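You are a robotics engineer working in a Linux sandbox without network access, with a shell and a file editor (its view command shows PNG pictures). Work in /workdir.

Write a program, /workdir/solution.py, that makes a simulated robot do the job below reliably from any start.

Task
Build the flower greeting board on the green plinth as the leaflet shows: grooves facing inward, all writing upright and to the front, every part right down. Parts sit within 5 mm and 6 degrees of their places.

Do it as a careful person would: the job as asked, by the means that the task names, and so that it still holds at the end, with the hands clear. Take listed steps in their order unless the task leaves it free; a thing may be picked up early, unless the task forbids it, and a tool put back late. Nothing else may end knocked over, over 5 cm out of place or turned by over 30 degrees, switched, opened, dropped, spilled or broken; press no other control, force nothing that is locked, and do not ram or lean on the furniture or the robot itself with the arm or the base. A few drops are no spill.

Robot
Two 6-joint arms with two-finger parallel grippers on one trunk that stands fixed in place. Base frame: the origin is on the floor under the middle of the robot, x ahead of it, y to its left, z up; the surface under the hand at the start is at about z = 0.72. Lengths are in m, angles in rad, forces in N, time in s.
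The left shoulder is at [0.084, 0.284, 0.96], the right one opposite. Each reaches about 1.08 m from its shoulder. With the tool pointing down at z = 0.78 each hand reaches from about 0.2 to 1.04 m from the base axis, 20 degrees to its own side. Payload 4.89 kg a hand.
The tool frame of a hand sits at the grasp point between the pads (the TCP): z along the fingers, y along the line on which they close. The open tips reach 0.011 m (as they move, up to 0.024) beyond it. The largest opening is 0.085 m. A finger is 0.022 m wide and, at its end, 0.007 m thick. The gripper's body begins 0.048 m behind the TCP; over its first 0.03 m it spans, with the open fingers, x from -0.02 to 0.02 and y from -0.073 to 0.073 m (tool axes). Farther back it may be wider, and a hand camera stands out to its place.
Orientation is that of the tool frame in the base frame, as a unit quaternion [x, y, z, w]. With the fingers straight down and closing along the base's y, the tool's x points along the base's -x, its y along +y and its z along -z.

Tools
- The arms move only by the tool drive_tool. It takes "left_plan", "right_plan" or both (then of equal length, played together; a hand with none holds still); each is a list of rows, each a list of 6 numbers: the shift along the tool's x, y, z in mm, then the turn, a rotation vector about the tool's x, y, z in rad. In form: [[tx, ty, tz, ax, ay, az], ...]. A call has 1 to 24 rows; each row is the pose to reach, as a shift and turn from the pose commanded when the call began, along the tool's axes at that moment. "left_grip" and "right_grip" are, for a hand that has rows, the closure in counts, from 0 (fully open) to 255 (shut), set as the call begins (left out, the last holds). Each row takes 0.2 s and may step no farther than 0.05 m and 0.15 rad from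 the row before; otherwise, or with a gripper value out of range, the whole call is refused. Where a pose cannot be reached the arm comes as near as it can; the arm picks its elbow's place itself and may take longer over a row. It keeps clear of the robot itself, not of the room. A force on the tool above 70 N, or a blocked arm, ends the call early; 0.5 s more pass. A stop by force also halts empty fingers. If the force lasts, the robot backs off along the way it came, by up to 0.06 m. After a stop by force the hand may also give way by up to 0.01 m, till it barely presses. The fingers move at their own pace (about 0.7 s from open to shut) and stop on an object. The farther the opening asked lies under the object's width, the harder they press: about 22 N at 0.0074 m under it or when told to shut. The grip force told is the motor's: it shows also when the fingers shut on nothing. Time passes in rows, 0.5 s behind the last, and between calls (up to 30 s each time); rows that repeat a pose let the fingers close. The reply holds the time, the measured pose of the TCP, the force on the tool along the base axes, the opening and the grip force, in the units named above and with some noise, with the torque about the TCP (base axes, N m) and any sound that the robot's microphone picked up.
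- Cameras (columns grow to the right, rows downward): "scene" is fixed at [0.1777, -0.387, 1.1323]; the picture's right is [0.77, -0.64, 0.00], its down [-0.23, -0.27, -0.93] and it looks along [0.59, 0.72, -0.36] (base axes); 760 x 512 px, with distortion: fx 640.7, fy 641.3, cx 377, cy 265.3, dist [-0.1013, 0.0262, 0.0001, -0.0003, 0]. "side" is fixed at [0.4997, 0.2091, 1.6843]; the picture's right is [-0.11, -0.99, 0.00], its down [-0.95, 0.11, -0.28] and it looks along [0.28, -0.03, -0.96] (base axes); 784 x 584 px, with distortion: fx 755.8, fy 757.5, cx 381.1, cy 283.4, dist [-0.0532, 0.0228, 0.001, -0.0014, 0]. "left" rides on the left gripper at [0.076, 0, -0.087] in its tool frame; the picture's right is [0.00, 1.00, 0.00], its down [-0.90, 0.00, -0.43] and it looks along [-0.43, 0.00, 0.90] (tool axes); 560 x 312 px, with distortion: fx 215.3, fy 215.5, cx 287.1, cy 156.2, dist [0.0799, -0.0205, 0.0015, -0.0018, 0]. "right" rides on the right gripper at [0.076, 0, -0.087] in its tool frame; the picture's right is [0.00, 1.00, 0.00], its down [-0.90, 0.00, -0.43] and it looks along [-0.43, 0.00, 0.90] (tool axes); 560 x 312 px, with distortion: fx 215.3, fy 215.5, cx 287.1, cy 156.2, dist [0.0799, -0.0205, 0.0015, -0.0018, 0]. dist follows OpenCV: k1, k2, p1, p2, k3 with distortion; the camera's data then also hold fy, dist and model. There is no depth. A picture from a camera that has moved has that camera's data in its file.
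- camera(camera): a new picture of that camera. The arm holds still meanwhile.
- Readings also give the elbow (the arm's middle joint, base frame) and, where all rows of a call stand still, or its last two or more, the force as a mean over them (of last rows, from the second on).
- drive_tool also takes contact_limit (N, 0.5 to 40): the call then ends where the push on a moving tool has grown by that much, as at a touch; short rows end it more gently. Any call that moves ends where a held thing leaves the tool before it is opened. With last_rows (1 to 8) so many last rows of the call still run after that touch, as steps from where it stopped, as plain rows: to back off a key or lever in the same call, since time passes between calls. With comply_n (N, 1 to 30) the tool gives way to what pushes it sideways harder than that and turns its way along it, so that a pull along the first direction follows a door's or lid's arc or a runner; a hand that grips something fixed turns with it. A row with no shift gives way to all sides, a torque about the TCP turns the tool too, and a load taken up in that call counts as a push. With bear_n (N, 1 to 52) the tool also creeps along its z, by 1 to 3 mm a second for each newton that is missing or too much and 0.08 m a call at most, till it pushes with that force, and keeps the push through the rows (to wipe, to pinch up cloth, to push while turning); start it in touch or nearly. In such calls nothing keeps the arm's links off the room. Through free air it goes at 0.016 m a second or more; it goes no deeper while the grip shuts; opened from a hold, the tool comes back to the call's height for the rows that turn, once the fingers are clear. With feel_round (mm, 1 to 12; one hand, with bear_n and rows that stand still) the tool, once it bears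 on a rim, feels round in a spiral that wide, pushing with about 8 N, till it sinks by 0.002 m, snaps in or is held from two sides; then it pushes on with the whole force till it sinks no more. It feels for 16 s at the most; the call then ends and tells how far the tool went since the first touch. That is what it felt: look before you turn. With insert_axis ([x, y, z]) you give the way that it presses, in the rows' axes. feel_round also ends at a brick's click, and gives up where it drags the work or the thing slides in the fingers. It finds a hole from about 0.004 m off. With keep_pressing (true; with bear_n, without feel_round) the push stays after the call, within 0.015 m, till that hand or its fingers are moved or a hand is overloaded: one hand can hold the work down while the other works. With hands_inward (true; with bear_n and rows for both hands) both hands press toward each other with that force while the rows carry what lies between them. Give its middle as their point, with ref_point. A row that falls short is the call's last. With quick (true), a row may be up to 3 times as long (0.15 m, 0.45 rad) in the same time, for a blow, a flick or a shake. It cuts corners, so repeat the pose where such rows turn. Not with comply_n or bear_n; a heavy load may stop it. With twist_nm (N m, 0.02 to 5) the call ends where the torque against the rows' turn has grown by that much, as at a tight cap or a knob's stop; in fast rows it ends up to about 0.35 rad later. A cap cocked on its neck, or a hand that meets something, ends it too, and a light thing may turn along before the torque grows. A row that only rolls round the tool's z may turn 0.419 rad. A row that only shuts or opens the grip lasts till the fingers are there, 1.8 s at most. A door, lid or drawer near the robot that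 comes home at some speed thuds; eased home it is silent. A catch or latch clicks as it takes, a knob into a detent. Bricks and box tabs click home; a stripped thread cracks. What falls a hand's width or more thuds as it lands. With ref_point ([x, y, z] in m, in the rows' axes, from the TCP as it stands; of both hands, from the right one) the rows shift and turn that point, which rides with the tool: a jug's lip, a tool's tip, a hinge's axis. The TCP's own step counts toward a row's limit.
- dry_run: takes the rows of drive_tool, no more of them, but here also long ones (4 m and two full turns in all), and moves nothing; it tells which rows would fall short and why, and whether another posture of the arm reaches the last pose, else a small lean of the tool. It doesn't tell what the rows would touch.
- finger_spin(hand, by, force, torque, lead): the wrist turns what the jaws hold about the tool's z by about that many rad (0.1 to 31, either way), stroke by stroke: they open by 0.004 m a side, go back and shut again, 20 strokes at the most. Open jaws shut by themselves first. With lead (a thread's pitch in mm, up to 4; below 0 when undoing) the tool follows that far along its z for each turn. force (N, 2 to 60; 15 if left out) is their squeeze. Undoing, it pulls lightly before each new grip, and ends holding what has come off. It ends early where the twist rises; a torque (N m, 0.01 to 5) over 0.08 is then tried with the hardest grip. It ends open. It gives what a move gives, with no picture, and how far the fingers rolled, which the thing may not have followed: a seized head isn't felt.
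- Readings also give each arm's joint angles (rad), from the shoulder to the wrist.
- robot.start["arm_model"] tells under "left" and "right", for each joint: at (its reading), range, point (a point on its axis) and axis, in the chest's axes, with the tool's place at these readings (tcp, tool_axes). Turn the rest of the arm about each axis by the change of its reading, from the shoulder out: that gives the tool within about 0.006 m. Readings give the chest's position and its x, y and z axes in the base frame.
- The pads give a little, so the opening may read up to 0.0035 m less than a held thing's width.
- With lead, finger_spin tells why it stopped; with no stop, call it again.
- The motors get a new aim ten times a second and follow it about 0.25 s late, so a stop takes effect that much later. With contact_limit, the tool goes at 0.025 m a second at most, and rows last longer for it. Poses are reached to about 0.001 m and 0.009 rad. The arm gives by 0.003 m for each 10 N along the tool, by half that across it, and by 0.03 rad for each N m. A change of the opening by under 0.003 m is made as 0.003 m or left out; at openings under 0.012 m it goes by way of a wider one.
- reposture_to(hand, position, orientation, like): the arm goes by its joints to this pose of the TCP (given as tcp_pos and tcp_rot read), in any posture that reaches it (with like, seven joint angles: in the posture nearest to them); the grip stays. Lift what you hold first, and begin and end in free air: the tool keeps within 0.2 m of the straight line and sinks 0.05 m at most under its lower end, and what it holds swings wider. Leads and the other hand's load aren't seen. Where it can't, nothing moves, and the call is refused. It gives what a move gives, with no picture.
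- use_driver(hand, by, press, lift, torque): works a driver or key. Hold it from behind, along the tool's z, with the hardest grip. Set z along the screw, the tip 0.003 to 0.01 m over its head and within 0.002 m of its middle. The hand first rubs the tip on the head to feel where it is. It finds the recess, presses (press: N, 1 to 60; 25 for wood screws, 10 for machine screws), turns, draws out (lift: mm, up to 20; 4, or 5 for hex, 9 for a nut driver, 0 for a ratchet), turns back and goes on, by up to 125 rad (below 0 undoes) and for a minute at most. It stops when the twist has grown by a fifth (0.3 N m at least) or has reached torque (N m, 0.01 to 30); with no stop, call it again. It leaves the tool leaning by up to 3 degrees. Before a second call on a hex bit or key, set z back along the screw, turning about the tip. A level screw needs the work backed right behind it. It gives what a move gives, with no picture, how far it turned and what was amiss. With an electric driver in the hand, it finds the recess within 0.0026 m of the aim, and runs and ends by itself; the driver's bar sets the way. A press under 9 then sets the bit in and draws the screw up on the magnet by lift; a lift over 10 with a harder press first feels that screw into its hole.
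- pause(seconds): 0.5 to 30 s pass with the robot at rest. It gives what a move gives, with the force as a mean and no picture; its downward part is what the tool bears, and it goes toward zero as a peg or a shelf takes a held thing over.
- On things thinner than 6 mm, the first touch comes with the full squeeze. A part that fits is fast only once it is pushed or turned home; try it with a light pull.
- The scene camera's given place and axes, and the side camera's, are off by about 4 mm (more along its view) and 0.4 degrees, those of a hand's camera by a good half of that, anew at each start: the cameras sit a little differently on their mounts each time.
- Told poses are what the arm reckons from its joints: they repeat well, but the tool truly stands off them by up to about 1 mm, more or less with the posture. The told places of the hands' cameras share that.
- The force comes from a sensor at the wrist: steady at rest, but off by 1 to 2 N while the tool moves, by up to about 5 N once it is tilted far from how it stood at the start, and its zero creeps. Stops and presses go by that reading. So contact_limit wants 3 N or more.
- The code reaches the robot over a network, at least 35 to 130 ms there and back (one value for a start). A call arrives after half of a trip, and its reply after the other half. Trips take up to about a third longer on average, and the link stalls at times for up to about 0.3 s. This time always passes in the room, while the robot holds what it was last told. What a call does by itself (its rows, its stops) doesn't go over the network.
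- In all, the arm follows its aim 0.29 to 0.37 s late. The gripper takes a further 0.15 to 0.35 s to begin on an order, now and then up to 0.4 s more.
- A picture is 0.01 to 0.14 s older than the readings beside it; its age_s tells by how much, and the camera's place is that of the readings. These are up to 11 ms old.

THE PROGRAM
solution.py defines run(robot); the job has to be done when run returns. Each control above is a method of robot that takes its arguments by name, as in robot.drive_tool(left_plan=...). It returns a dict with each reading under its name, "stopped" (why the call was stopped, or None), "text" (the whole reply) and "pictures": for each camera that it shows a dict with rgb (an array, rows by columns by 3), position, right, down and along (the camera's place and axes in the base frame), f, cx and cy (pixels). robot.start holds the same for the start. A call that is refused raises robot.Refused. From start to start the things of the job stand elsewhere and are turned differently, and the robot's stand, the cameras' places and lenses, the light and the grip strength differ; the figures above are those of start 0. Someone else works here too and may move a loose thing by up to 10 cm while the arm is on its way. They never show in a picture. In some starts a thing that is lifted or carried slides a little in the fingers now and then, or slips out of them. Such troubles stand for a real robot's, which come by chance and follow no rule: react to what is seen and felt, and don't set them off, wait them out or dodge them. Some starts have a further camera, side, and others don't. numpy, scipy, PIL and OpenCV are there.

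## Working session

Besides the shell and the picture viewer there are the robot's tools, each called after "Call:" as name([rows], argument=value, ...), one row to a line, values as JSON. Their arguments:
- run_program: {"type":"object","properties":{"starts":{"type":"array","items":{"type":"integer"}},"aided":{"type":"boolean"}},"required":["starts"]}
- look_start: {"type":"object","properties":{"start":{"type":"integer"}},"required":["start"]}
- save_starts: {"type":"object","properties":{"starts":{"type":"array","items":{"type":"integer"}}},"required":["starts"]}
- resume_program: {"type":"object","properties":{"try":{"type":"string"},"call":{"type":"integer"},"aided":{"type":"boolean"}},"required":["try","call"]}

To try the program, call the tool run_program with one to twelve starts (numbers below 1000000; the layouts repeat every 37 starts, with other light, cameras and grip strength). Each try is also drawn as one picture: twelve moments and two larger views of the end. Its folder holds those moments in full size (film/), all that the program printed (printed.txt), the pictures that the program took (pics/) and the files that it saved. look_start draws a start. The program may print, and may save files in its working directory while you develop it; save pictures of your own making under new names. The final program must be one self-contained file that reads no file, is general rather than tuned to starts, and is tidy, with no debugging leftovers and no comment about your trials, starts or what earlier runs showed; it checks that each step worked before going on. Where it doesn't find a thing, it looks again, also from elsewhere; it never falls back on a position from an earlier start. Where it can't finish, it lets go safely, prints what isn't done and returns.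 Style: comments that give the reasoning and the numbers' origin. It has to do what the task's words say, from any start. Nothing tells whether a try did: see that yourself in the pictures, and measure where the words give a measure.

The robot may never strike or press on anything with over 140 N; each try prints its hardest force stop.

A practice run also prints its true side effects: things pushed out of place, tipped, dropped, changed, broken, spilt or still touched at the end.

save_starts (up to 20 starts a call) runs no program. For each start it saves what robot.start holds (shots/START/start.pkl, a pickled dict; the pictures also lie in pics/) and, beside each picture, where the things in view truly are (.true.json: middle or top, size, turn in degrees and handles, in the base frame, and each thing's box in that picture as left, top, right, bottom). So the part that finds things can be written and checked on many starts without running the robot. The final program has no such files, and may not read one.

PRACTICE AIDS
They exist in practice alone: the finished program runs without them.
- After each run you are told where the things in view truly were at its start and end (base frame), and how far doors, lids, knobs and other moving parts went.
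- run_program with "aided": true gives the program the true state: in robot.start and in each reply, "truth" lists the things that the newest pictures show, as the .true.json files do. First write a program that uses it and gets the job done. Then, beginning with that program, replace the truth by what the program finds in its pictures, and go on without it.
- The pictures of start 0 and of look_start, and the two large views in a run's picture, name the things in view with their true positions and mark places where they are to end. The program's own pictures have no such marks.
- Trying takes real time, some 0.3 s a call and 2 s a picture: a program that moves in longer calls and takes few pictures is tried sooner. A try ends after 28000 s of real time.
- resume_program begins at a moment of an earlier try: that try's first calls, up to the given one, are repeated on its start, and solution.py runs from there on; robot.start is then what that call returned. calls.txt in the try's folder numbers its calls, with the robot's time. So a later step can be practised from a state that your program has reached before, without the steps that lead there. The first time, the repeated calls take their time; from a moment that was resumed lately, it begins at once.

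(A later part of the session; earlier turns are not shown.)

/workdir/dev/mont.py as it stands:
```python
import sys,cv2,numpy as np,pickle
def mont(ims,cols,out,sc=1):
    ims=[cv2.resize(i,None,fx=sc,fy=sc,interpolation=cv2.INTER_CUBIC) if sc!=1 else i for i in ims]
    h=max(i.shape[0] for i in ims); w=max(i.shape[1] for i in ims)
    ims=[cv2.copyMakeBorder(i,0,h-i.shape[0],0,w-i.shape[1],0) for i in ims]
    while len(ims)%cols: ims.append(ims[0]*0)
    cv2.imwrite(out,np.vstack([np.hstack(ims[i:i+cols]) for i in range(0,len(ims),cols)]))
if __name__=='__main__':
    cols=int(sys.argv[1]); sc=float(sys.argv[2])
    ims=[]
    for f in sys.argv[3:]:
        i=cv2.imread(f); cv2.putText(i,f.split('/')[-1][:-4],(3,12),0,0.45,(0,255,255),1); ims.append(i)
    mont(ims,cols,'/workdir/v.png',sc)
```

```bash
cd /workdir; cat dev/src/50_fit.py dev/src/60_room.py
```

```text
# ---------------------------------------------------------------------------- finding and measuring

class Outline:
    """The edge points of a thing that one view shows, each with the picture's edges found across it."""

    STEP = 0.5  # pixels between samples

    def __init__(self, thing, view, blockers, reach):
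        self.thing, self.view = thing, view
        rows, eye = thing.shape.edges, view.frame[:3, 3]
        own_eye = apply(inverse(thing.frame), eye)
        sight = unit(own_eye - rows[:, :3])
        facing = np.stack([np.sum(sight * rows[:, 6:9], 1), np.sum(sight * rows[:, 9:12], 1)], 1)
        bend = np.sum(rows[:, 6:9] * rows[:, 9:12], 1)
        outer = (facing > 0).sum(1) == 1
        crease = (facing.min(1) > 0.15) & (bend < 0.3) & (rows[:, 12] == 0)
        keep = (outer | crease) & view.locate(apply(thing.frame, rows[:, :3]))[2]
        for solid in thing.shape.solids:
            keep[keep] = ~solid.hides(own_eye, rows[keep, :3])
        keep[keep] = ~blockers.hide(eye, apply(thing.frame, rows[keep, :3]))
        rows, facing, self.outer = rows[keep], facing[keep], outer[keep]
        self.points, self.lengths = rows[:, :3], np.linalg.norm(rows[:, 3:6], axis=1)

        def shown(points):
            return view.project(apply(thing.frame, points))[0]

        self.pixels = shown(self.points)
        along = shown(self.points + rows[:, 3:6]) - self.pixels
        across = unit(along[:, ::-1] * (1, -1))
        outward = shown(self.points + 0.001 * (rows[:, 6:9] + rows[:, 9:12])) - self.pixels
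        self.across = across * np.where(np.sum(across * outward, 1) < 0, -1, 1)[:, None]
        self.rough = rows[:, 12] * view.focal[0] / np.linalg.norm(own_eye - self.points, axis=1)
        # Points closer together than 3 pixels repeat each other; a crease is less sure than an outline.
        self.worth = np.minimum(np.linalg.norm(along, axis=1) / 3, 1) * np.where(self.outer, 1, 0.5)
        self.offsets, self.strengths = self.find_edges(rows[:, 13:16].astype(int), reach)

    def find_edges(self, colours, reach):
        """Along each line across the outline: where the colour changes fastest, and how well that fits
        an edge with the thing's colour on its inner side only."""
        steps = np.arange(-reach - 2, reach + 2.01, self.STEP)
        column, row = np.moveaxis(self.pixels[:, None] + steps[:, None] * self.across[:, None], -1, 0)

        def along_lines(image, channel):
            return ndimage.map_coordinates(image, [row, column, channel + 0 * row], order=1, mode="nearest")

        rgb = np.stack([along_lines(self.view.rgb, channel) for channel in range(3)], -1)
        own = np.max([along_lines(self.view.colours, colour[:, None]) for colour in colours.T], axis=0)
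        change = np.linalg.norm(rgb[:, 4:-2] - rgb[:, 2:-4], axis=-1)
        before, here, after = change[:, :-2], change[:, 1:-1], change[:, 2:]
        peak = (here > before) & (here >= after)
        offsets = steps[4:-4] + self.STEP * peak * (after - before) / (2 * (2 * here - before - after) + 1e-9)
        inner, outer = np.maximum(own[:, :-8], own[:, 2:-6]), own[:, 8:]
        fitting = np.where(self.outer[:, None], inner * (1 - 0.7 * outer), np.maximum(inner, outer))
        contrast = here / (rgb[:, 4:-4].mean(-1) + 0.15)
        return offsets, peak * fitting * ramp(contrast, 0.05, 0.3)

    def misses(self, window):
        """How many pixels each point lies short of the edges near it, and how surely there is one."""
        moved = np.sum((self.view.project(apply(self.thing.frame, self.points))[0] - self.pixels) * self.across, 1)
        gaps = self.offsets - moved[:, None]
        weights = self.strengths * np.exp(-0.5 * (gaps / np.hypot(window, self.rough)[:, None]) ** 2)
        total = weights.sum(1) + 1e-9
        return (weights * gaps).sum(1) / total, np.minimum(total, 1)

    def tally(self):
        """How much of the outline is found and how much is due; then the same, more strictly, for the ends
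        of a thing that lies level, which alone tell whether it has been shifted lengthways."""
        frame, length = self.thing.frame, self.thing.shape.size.argmax()
        sure, due = self.misses(0.9)[1], self.worth * self.outer
        ends = due * ramp(abs(unit(self.leverage(frame)[:, :3])[:, length]) - abs(frame[2, length]), 0.5, 0.8)
        return due @ ramp(sure, 0.05, 0.3), due.sum(), ends @ ramp(sure, 0.25, 0.45), ends.sum()

    def leverage(self, frame):
        """Pixels across the outline for each part of a step of the thing, told in this frame's axes."""
        world, eye = apply(self.thing.frame, self.points), self.view.frame
        seen = apply(inverse(eye), world)
        pull = self.across * self.view.focal / seen[:, 2:]
        pull = np.c_[pull, -np.sum(pull * seen[:, :2], 1) / seen[:, 2]] @ eye[:3, :3].T @ frame[:3, :3]
        return np.c_[pull, np.cross(apply(inverse(frame), world), pull)]


# Each picture's pose has its own error: the told poses are up to 1 mm off, with the arm's posture.
POSTURE_SPREAD = np.array([0.0005] * 3 + [0.0015] * 3)


def fit(beliefs, views, blockers, reach=6, calibrate=False):
    """Moves things till their edges lie on the pictures' edges (Gauss-Newton, with a narrowing window).

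    A belief is (thing, pivot, spread): the thing may be off by about that step of the pivot frame. The
    cameras' errors are solved along, so that things seen together are placed rightly to each other;
    with `calibrate` they are kept.
    """
    things, cameras = [b[0] for b in beliefs], list(dict.fromkeys(v.camera for v in views))
    members = things + cameras + views
    slot = {member: slice(6 * i, 6 * i + 6) for i, member in enumerate(members)}
    prior = block_diag(*[np.diag(np.asarray(b[2], float) ** -2) for b in beliefs],
                       *[c.information for c in cameras],
                       *[np.diag((POSTURE_SPREAD * (1 if v.camera.name in HANDS else 0.3)) ** -2) for v in views])
    state, errors = np.zeros(len(prior)), [c.error for c in cameras]
    pivots = {thing: (pivot, inverse(pivot) @ thing.frame) for thing, pivot, _ in beliefs}
    for windows in (np.geomspace(reach / 2, 1.2, 6), (1.5, 1.1, 0.9, 0.8, 0.8)):
        outlines = [Outline(thing, view, sum((t.boxes for t in things if t is not thing), blockers),
                            round(2 * windows[0] + 1)) for thing in things for view in views]
        for window in windows:
            normal, right = prior.copy(), -prior @ state
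            for line in outlines:
                miss, sure = line.misses(window)
                weight = sure * line.worth * (line.outer | (window < 1.3)) / (window ** 2 + 4 * line.rough ** 2)
                by_eye = -line.leverage(line.view.frame)
                rates = np.c_[line.leverage(line.thing.frame @ inverse(pivots[line.thing][1])), by_eye, by_eye]
                at = np.r_[slot[line.thing], slot[line.view.camera], slot[line.view]]
                normal[np.ix_(at, at)] += rates.T @ (weight[:, None] * rates)
                right[at] += rates.T @ (weight * miss)
            state += np.linalg.solve(normal, right)
            for thing, (pivot, rest) in pivots.items():
                thing.frame = nudged(pivot, state[slot[thing]]) @ rest
            for camera, error in zip(cameras, errors):
                camera.error = error + state[slot[camera]]
            for view in views:
                view.error = state[slot[view]]
    for thing in things:
        thing.shown = {line.view: line.tally() for line in outlines if line.thing is thing}
    for camera, error in zip(cameras, errors):
        if calibrate:
            camera.information = np.linalg.inv(np.linalg.inv(normal)[slot[camera], slot[camera]])
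        else:
            camera.error = error
    for view in views:
        view.error = np.zeros(6)


def brightness(view, frame, marks, blockers):
    """The logarithm of the brightness at these marks, and how squarely the view shows each (0: not at all)."""
    points, eye = apply(frame, marks[:, :3]), view.frame[:3, 3]
    normals = marks[:, 3:6] @ frame[:3, :3].T
    facing = ramp(np.sum(normals * unit(eye - points), axis=1), 0.3, 0.7)
    facing *= view.locate(points)[2] & ~blockers.hide(eye, points + 0.002 * normals)
    green = ndimage.map_coordinates(view.rgb[..., 1], view.project(points)[0].T[::-1], order=1, mode="nearest")
    return np.log(green + 0.05), facing


def side_scores(thing, views, blockers):
    """How well the views bear out the marks of each of the thing's likenesses. Marks that are seen count by
    their correlation with the picture, less 0.3: so a hidden face wins if the others are seen to be plain."""
    marks, scores = thing.shape.marks, np.zeros(len(thing.shape.likeness))
    for (i, likeness), view in itertools.product(enumerate(thing.shape.likeness), views):
        seen, weights = brightness(view, thing.frame @ likeness, marks, blockers)
        if np.count_nonzero(weights) > 0.25 * len(marks):
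            (expected, shared), (_, found) = np.cov(marks[:, 6], seen, aweights=weights)
            scores[i] += weights.mean() * (shared / np.sqrt(expected * (found + PLAIN ** 2) + 1e-12) - 0.3)
    return scores


PLAIN = 0.03  # grain and shading make a plain face's brightness vary by less than this share


def learn_print(thing, views, blockers):
    """Notes the print on an upright part's front as its marks, to know it again should the part fall.
    Returns whether a view shows print there."""
    length, thickness, height = thing.shape.size
    step = height / 40
    x, z = np.meshgrid(np.arange(3 * step - length / 2, length / 2 - 3 * step, step),
                       np.arange(thing.shape.stand.highest + 2 * step, height - 2 * step, step))
    marks = np.array([(a, -thickness / 2, b, *-Y) for a, b in zip(x.ravel(), z.ravel())])
    seen, weights = max((brightness(view, thing.frame, marks, blockers) for view in views), key=lambda b: b[1].sum())
    seen, shown = seen.reshape(x.shape), (weights > 0).reshape(x.shape) + 1e-9
    fine, coarse = (ndimage.gaussian_filter(seen * shown, n) / ndimage.gaussian_filter(shown, n) for n in (0.8, 8))
    pattern = (fine - coarse).ravel()
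    if np.mean(weights > 0) < 0.5 or pattern[weights > 0].std() < PLAIN:
        return False
    thing.shape.marks, thing.sides_known = np.c_[marks, pattern][weights > 0], True
    return True


# ---------------------------------------------------------------------------------------- the room

BENCH_DEPTH = 0.543
SIDE_WALL = 0.083  # the wall's distance from the bench's left end; the back wall stands at its edge


def bench_corner(views):
    """The frame at the bench's front left corner (x along it, y into it), from where wood shows."""
    cell = 0.005
    base = np.stack(np.meshgrid(np.arange(-0.2, 1.3, cell), np.arange(-1.1, 1.1, cell), [BENCH_Z]), -1)[:, :, 0]
    wood, seen = np.zeros((2, *base.shape[:2]))
    for view in views:
        row, column, shown = view.locate(base)
        lit = ramp(view.rgb[row, column, 1], 0.35, 0.55)  # the bench's edge and legs are darker
        wood += view.colours[row, column, COLOURS.index("wood")] * lit * shown
        seen += shown
    # Only at the bench's own height do most views agree on wood, and over more than thin streaks.
    points, bins = base[ndimage.binary_opening(wood > 0.6 * seen, np.ones((3, 3)))], np.arange(-2, 2, cell)

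    def edge(way):
        """The line across this way that has most wood in the 0.08 m behind it, and none before it."""
        before = np.r_[0, np.histogram(points @ way, bins)[0].cumsum()]
        worth = before[16:] - 3 * before[:-16]
        return worth.max(), bins[worth.argmax()]

    (area, front), heading = max((edge(turn(Z, heading)[:, 0]), heading)
                                 for heading in np.radians(np.arange(-70, 70, 0.5)))
    if area * cell ** 2 < 0.01:
        raise Trouble("the bench is not in sight")
    axes = turn(Z, heading - QUARTER)
    return pose(axes @ (np.percentile(points @ axes[:, 0], 0.3), front, BENCH_Z), axes)


class Room:
    """Everything that the arms must keep clear of."""

    def __init__(self, bench):
        self.bench, self.things, self.stands, self.clutter = bench, [], {}, Boxes()
        depth, wall = 1000 * BENCH_DEPTH, -1000 * SIDE_WALL
        self.top = Boxes.spanning([(0, 0, -700), (2500, depth, 0)]).at(bench)
        self.walls = Boxes.spanning([(wall - 300, -2000, -700), (wall, depth, 1500)],
                                    [(wall, depth, 0), (2500, depth + 300, 1500)]).at(bench)
        self.surveyed = 0.0  # how far along the bench all things are known

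    def furnishings(self, *but):
        """The boxes of what stands on the bench."""
        return sum([thing.boxes for thing in self.things if thing not in but] + list(self.stands.values()), Boxes())

    def obstacles(self, *but, doubt=0.0):
        """All but these things. Where things stand on the bench is known only within the doubt."""
        # Where nothing is known yet, things may stand as high as a leaflet.
        unknown = Boxes.spanning([(1000 * self.surveyed, 0, 0), (2500, 1000 * BENCH_DEPTH, 270)]).at(self.bench)
        return (self.furnishings(*but) + self.clutter).grown((doubt, doubt, 0)) + self.top + self.walls + TRUNK + unknown

    def stand_of(self, thing):
        """The block that a thing stands in, if it is upright at the height for that; blocks are square to the bench."""
        standing = thing.upright and thing.frame[2, 3] < BENCH_Z + 0.012
        return thing.shape.stand.at(pose(thing.frame[:3, 3], self.bench[:3, :3])) if standing else Boxes()

    def scatter(self, count=250000):
        """Random points over the bench as far as the arms reach, most of them low."""
        shares = np.random.default_rng(2).random((count, 3)) ** (1, 1, 2.5)
        return apply(self.bench, shares * (1.2, BENCH_DEPTH, 0.18) + (0, 0, 0.002))

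    def note_clutter(self, views):
        """Boxes for other things: where two views show something unknown on the bench and none bare wood."""
        cell, heights = 0.012, np.arange(0.008, 0.2, 0.012)
        grid = np.stack(np.meshgrid(np.arange(0, 1.2, cell), np.arange(0, BENCH_DEPTH, cell), heights), -1)
        points, known = apply(self.bench, grid), self.furnishings().grown(0.008)
        filled, bare = np.zeros(grid.shape[:3], int), np.zeros(grid.shape[:3], bool)
        for view in views:
            other = ndimage.binary_opening(view.colours[..., COLOURS.index("wood")] < 0.3, np.ones((2, 2)))
            on_bench = view.ranges(self.top.grown((-0.01, -0.01, 0))) < view.ranges(known + self.walls)
            row, column, shown = view.locate(points)
            # Widened by half a cell (4 pixels from the survey's height), so that thin things count.
            filled += shown & ndimage.binary_dilation(other & on_bench & (view.robot_ranges > 8), iterations=4)[row, column]
            bare |= shown & on_bench[row, column] & ~ndimage.binary_dilation(other, iterations=4)[row, column]
        standing = np.logical_and.accumulate(~bare, axis=2) & (filled >= 2)
        tops = ndimage.maximum_filter((standing * (heights + cell / 2)).max(2), 2)[1::2, 1::2]  # 2 x 2 to a box
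        places = np.dstack([grid[1::2, 1::2, 0, :2] - cell / 2, tops / 2])[tops > 0]
        self.clutter = Boxes([pose(p) for p in places], [(cell, cell, p[2]) for p in places]).at(self.bench)

    def clear_away(self, thing):
        """Drops the clutter that has turned out to be this thing."""
        keep = thing.boxes.distance(self.clutter.frames[:, :3, 3]) > 0.02
        self.clutter = Boxes(self.clutter.frames[keep], self.clutter.halves[keep])


class Search:
    """Looks for a shape by colour: that pose is best whose faces cover most of their own colours.

    `freedom` is 0 for a thing that stands upright, 1 for one at rest in any way, 2 for one that may lean.
    """

    def __init__(self, sought, views, room, freedom):
        self.shape, self.views, self.room, self.freedom = sought.shape, views, room, freedom
        self.colours, self.channel = np.unique(self.shape.patches[:, 7].astype(int), return_inverse=True)
        self.known, self.blockers = [thing for thing in room.things if thing is not sought], room.furnishings(sought)
        self.random = np.random.default_rng(1)
        self.ranges = [view.ranges(self.blockers) for view in views]
        self.evidence = [self.unexplained(view) for view in views]

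    def unexplained(self, view):
        """Evidence for each of the shape's colours, -1 to 1; at most 0 where something known has it."""
        layers, bench = [], view.ranges(self.room.top)
        for colour in self.colours:
            name, layer = COLOURS[colour], view.colours[..., colour]
            alike = sum((t.boxes for t in self.known if name in t.shape.colours), Boxes())
            if name in ("red", "blue") or self.shape is LEAFLET:  # fill in the print
                layer = cv2.morphologyEx(layer, cv2.MORPH_CLOSE, np.ones((31, 31) if self.shape is LEAFLET else (7, 7)))
            if name in LEAFLET.colours:
                alike += self.room.walls + TRUNK
            layers.append(np.minimum(2 * layer - 1, view.ranges(alike.grown(0.004)) >= bench))
        return np.stack(layers, -1)

    def readings(self, points, layers):
        """For each view: the evidence (..., colour) at the points, 0 for those that it cannot see."""
        for view, evidence, ranges in zip(self.views, layers, self.ranges):
            row, column, shown = view.locate(points)
            shown &= np.linalg.norm(points - view.frame[:3, 3], axis=-1) < ranges[row, column] + 0.003
            yield view, evidence[row, column] * shown[..., None]

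    def score(self, frames, strictness=1.0):
        """The area (summed over the views) that shows the right colour, less that which doesn't."""
        patches, axes = self.shape.patches, frames[:, :3, :3].swapaxes(1, 2)
        normals, total = patches[:, 3:6] @ axes, 0
        sunk = np.outer(frames[:, 2, 2] > 0.98, patches[:, 2] < self.shape.stand.highest)
        for view, values in self.readings(patches[:, :3] @ axes + frames[:, None, :3, 3], self.evidence):
            values = values[:, np.arange(len(patches)), self.channel] * ~sunk
            facing = np.einsum("npi,ni->np", normals, unit(view.frame[:3, 3] - frames[:, :3, 3]))
            # Seen at a grazing angle, a face mirrors the bench; so it is not held against the pose.
            against = np.minimum(values, 0) * strictness * ramp(facing, 0.2, 0.6)
            total += (against + np.maximum(values, 0)) * np.maximum(facing, 0) @ patches[:, 6]
        return total

    def clouds(self, points):
        """Clusters of the points that the views agree to have one of the colours, the surest first."""
        widened = [ndimage.maximum_filter(evidence, (4, 4, 1)) for evidence in self.evidence]
        agreement = sum(np.minimum(values, 1.5 * values).max(-1) for _, values in self.readings(points, widened))
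        points, weights = points[agreement > 1.2][:6000], agreement[agreement > 1.2][:6000] ** 3
        while len(points) > 2:
            seeds = points[self.random.choice(len(points), 300, p=weights / weights.sum())]
            near = np.linalg.norm(seeds[:, None] - points, axis=-1) < 0.55 * self.shape.length
            members = near[np.argmax(near @ weights)]
            yield points[members], weights[members] / weights[members].sum()
            points, weights = points[~members], weights[~members]

    def guesses(self, points, weights, count=900):
        """Poses at rest that put some point of the shape on some point of the cloud."""
        frames = np.tile(np.eye(4), (count, 1, 1))
        spins = self.random.uniform(-1, 1, count) * (0.3 if self.shape is LEAFLET else np.pi)  # it faces the front
        frames[:, :3, :3] = (self.room.bench[:3, :3] @ Rotation.from_rotvec(np.outer(spins, Z)).as_matrix()
                             @ self.random.choice(self.shape.rests if self.freedom else [UPRIGHT], count))
        own = np.einsum("nij,nj->ni", frames[:, :3, :3], self.random.choice(self.shape.patches[:, :3], count))
        frames[:, :3, 3] = self.random.choice(points, count, p=weights) - own
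        return frames

    def settle(self, frames):
        """Sets each pose on the bench, or on the block beneath its middle, whichever is nearer."""
        lowest = (self.shape.corners @ frames[:, 2, :3].T).min(0) + frames[:, 2, 3]
        level = (self.blockers.frames[:, 2, 2] > 0.98) & (self.freedom > 0)
        inside = (abs(self.blockers.local(frames[:, :3] @ np.r_[self.shape.middle, 1])) < self.blockers.halves)
        tops = np.where(inside[..., :2].all(-1) & level, self.blockers.frames[:, 2, 3] + self.blockers.halves[:, 2], 0)
        in_stand = len(self.shape.stand.frames) * (frames[:, 2, 2] > 0.98)
        floors = np.c_[BENCH_Z + STAND_FLOOR * in_stand, tops]
        floor = floors[np.arange(len(frames)), abs(floors - lowest[:, None]).argmin(1)]
        frames[:, 2, 3] += np.maximum(BENCH_Z - lowest, 0) if self.freedom == 2 else floor - lowest
        return frames

    def climb(self, frames):
        """The best pose after rounds of keeping the best few and trying ever smaller changes of them."""
        axes = np.array([self.freedom == 2, self.freedom == 2, 1])
        for step, strictness in zip(np.geomspace(0.1 * self.shape.length, 0.001, 9), np.linspace(0.3, 1.5, 9)):
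            best = frames[np.argsort(-self.score(self.settle(frames), strictness))[:12]]
            frames = np.repeat(best, 12, axis=0)
            changes = self.random.normal(0, step, (len(frames), 6)) * (self.random.random((len(frames), 6)) < 0.6)
            changes[::12] = 0
            swing = Rotation.from_rotvec(changes[:, 3:] * axes * 3 / self.shape.length).as_matrix()
            arm = frames[:, :3, :3] @ self.shape.middle
            frames[:, :3, 3] += changes[:, :3] + arm - np.einsum("nij,nj->ni", swing, arm)
            frames[:, :3, :3] = swing @ frames[:, :3, :3]
        return best[0]

    def fitted(self, frame):
        thing = Thing(self.shape, frame)
        fit([resting(thing, self.freedom == 2)], self.views, self.blockers + self.room.stand_of(thing))
        return thing

    def candidates(self, points, count=6):
        """The fitted thing for each of the surest clouds among the points, the best outline first."""
        found = [self.fitted(self.climb(self.guesses(*cloud))) for cloud in itertools.islice(self.clouds(points), count)]
        solid = sum((t.boxes for t in self.known if t.shape is not PLINTH), self.room.walls)
        found = [thing for thing in found if solid.distance(apply(thing.frame, self.shape.patches[:, :3])).min() > -0.012]
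        found.sort(key=lambda thing: -thing.match())
        if found and self.shape.length > 0.15:  # only its ends tell where a long thing is, so try it lengthways
            way = found[0].frame[:3, self.shape.size.argmax()] * (1, 1, 0)
            slid = [self.fitted(shifted(found[0].frame, by * way)) for by in (-0.02, -0.01, 0.01, 0.02)]
            found[0] = max(found[:1] + slid, key=Thing.match)
        return found


def resting(thing, leaning=False):
    """The belief about a thing at rest: what stands may sway in its block, what lies on a face is level."""
    height, tilt = 0.0003, 0.001
    if thing.shape.steady:
        thing.frame = pose((*thing.frame[:2, 3], BENCH_Z), turn(Z, np.arctan2(thing.frame[1, 0], thing.frame[0, 0])))
    elif leaning:
        height, tilt = 0.01, 0.3
    elif thing.upright or thing.shape in (POSY, CROWN):
        height, tilt = 0.003, 0.03 if thing.upright else 0.2
    return thing, pose(thing.middle), (0.01, 0.01, height, tilt, tilt, 0.15)
```

```bash
cd /workdir/dev; cat ed.py; cat data.py | head -60; cat t_plan.py; cat build.py
```

```text
def sub(f,*pairs):
    p='/workdir/dev/src/'+f+'.py' if '/' not in f else f; s=open(p).read()
    for a,b in zip(pairs[::2],pairs[1::2]):
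        assert s.count(a)==1,(f,s.count(a),a[:70]); s=s.replace(a,b)
    open(p,'w').write(s)
def between(f,start,end,new):
    p='/workdir/dev/src/'+f+'.py'; s=open(p).read(); a=s.index(start); b=s.index(end,a+1) if end else len(s)
    open(p,'w').write(s[:a]+new+s[b:])
import sys,pickle,glob,json; sys.path.insert(0,'/workdir/dev')
import numpy as np, cv2
import sol as S
from mont import mont
from scipy.spatial.transform import Rotation as Rot
def toolof(read,h): return S.pose(read[h+'_tcp_pos'],Rot.from_quat(read[h+'_tcp_rot']).as_matrix())
def mkview(cams,name,pic,read):
    b=S.Boxes()
    for h in S.HANDS:
        g=read[h+'_finger_gap']
        b+=(S.finger_boxes(g) if h==name else S.hand_boxes(g)).grown(0.002).at(toolof(read,h))
    if name not in cams: cams[name]=S.Camera(name)
    return S.View(cams[name],pic,b)
def load(run,n=40):
    L=pickle.load(open(f'/workdir/runs/{run}/log.pkl','rb'))[:n]; cams={}
    for l in L:
        n,p=list(l['pictures'].items())[0]; l['view']=mkview(cams,n,p,l['read'])
    return L,cams
def start(s,cams=None,side=False):
    st=pickle.load(open(f'/workdir/shots/{s}/start.pkl','rb')); cams={} if cams is None else cams
    return st,[mkview(cams,n,p,st) for n,p in st['pictures'].items() if side or n!='side']
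PAL=np.array([(120,140,0),(0,200,60),(0,215,255),(0,0,255),(255,60,0),(255,255,255),(110,110,110),(30,60,90),(255,0,255),(0,90,140),(0,70,70)],float)
def bgr(v): return np.clip(v.rgb[...,::-1]*150,0,255).astype(np.uint8)
def classim(v):
    c=v.colours.copy(); c[...,8:]*=0.9; im=(PAL[c.argmax(-1)]*c.max(-1)[...,None]).astype(np.uint8); m=v.robot_ranges<8; im[m]//=3; im[m,0]+=40; return im
SH={'plinth':S.PLINTH,'red lett':S.RED_PANEL,'blue lett':S.BLUE_PANEL,'post':S.POST,'crown':S.CROWN,'posy':S.POSY,'card':S.CARD}
def trueframe(t,shape):
    R=S.turn(S.Z,np.radians(t['yaw'])); return S.pose(np.array(t['centre'])-R@shape.middle,R)
def truths(lists):
    out=[]
    for tr in lists:
        for t in tr:
            for k,sh in SH.items():
                if k in t['name'] and not any(o[0] is sh and np.linalg.norm(np.array(o[1]['centre'])-t['centre'])<0.003 for o in out): out.append((sh,t))
    return out
def draw(v,things,im=None,sc=1,col=None):
    im=cv2.resize(bgr(v),None,fx=sc,fy=sc,interpolation=cv2.INTER_CUBIC) if im is None else im
    for t in things:
        o=S.Outline(t,v,sum((u.boxes for u in things if u is not t),S.Boxes()),3); m,s=o.misses(0.9)
        for p,q in zip(o.pixels,s): cv2.circle(im,tuple(int(x) for x in ((p+.5)*sc-.5)*16),12,col or((0,255,0) if q>0.15 else (0,0,255)),-1,16,4)
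    return im
def err(thing,t):
    d=(thing.middle-t['centre'])*1000; R=thing.frame[:3,:3]; yaw=(np.degrees(np.arctan2(R[1,0],R[0,0]))-t['yaw']+45)%90-45
    return np.round(np.r_[d,yaw,np.degrees(np.arccos(min(1,R[2,2])))],1)
def load0(run):
    L=pickle.load(open(f'/workdir/runs/{run}/log.pkl','rb')); cams={'left':S.Camera('left')}; cams['left'].error=pickle.load(open('/workdir/dev/cal0.pkl','rb')); cams['left'].information*=30
    for l in L:
        n,p=list(l['pictures'].items())[0]
        r=l.get('read') or dict(left_tcp_pos=l['cmd'][0],left_tcp_rot=Rot.from_matrix(l['cmd'][1]).as_quat(),left_finger_gap=.085,right_tcp_pos=[0,-1,2],right_tcp_rot=[0,1,0,0],right_finger_gap=.085)
        l['view']=mkview(cams,n,p,r)
    return L,cams
def rectv(v,F,xs,ys,z=0):
    X,Y=np.meshgrid(xs,ys); P=S.apply(F,np.stack([X,Y,0*X+z],-1)); uv,ok=v.project(P); uv=uv.astype(np.float32)
    return cv2.remap(bgr(v),uv[...,0],uv[...,1],cv2.INTER_CUBIC)
def wire(v,boxes,im,sc,col=(0,255,255)):
    import itertools
    for f,h in zip(boxes.frames,boxes.halves):
        for ax in range(3):
            for a,b in itertools.product((-1,1),repeat=2):
                p=np.zeros((12,3)); p[:,ax]=np.linspace(-1,1,12); p[:,(ax+1)%3]=a; p[:,(ax+2)%3]=b
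from fake import *
from cols import things
import time
np.set_printoptions(suppress=True,linewidth=170,precision=2)
def setup(s):
    job=S.Job(Fake(s)); T=truths([things(s)] if isinstance(things(s),list) else [list(things(s).values())])
    red=[t for sh,t in T if sh is S.RED_PANEL][0]
    B=S.pose([*red['centre'][:2],0.72],S.turn(S.Z,np.radians(red['yaw'])))@S.pose((-.135,-.068,0))
    room=job.rig.room=S.Room(B); room.surveyed=0.95
    for x in (0.26,0.96): room.things.append(S.Thing(S.LEAFLET,B@S.pose((x-.01,0.335,0))))
    room.clutter=S.Boxes.spanning([(730,60,0),(950,250,100)]).at(B)
    for th in [job.plinth]+[st.part for st in job.steps]:
        m=[x for x in T if x[0] is th.shape]
        if not m: print(s,'no truth',th.shape.name); continue
        T.pop([x is m[0] for x in T].index(True)); th.frame=trueframe(m[0][1],th.shape); th.sides_known=True; room.things.append(th); room.stands[th]=room.stand_of(th)
    return job
if __name__=='__main__':
  for s in map(int,sys.argv[1:]):
    job=setup(s); out=[]; t0=time.time()
    for st in job.steps:
        if st.part in job.room.things:
            lift=S.lift_for(st.part,job.room); c=next(job.pick_choices(st,lift),None)
            if c is None: out.append('NONE')
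            else:
                arm,g,w=c; t0_=arm.tool; arm.tool=st.part.frame@g; arm.held=st.part; arm.gap=w; hc=job.hover_choices(arm,st); arm.gap=.085; arm.held=None; arm.tool=t0_
                t1=np.degrees(np.arccos(-(st.part.frame@g)[2,2].clip(-1,1)))
                out.append('%s%d%s'%(arm.name[0],round(t1),'' if hc else 'PASS'))
        else: job.room.things.append(st.part); out.append('-')
        st.part.frame=job.plinth.frame@st.seat
    print(s,' '.join(out),'%.0fs'%(time.time()-t0),flush=True)
import glob,sys
src=''.join(open(f).read() for f in sorted(glob.glob('/workdir/dev/src/*.py')))
open('/workdir/dev/sol.py','w').write(src)
if len(sys.argv)>1:
    extra=''.join('\n\n'+open(f).read() for f in sys.argv[1:] if f!='final')
    open('/workdir/solution.py','w').write(src+extra)
```

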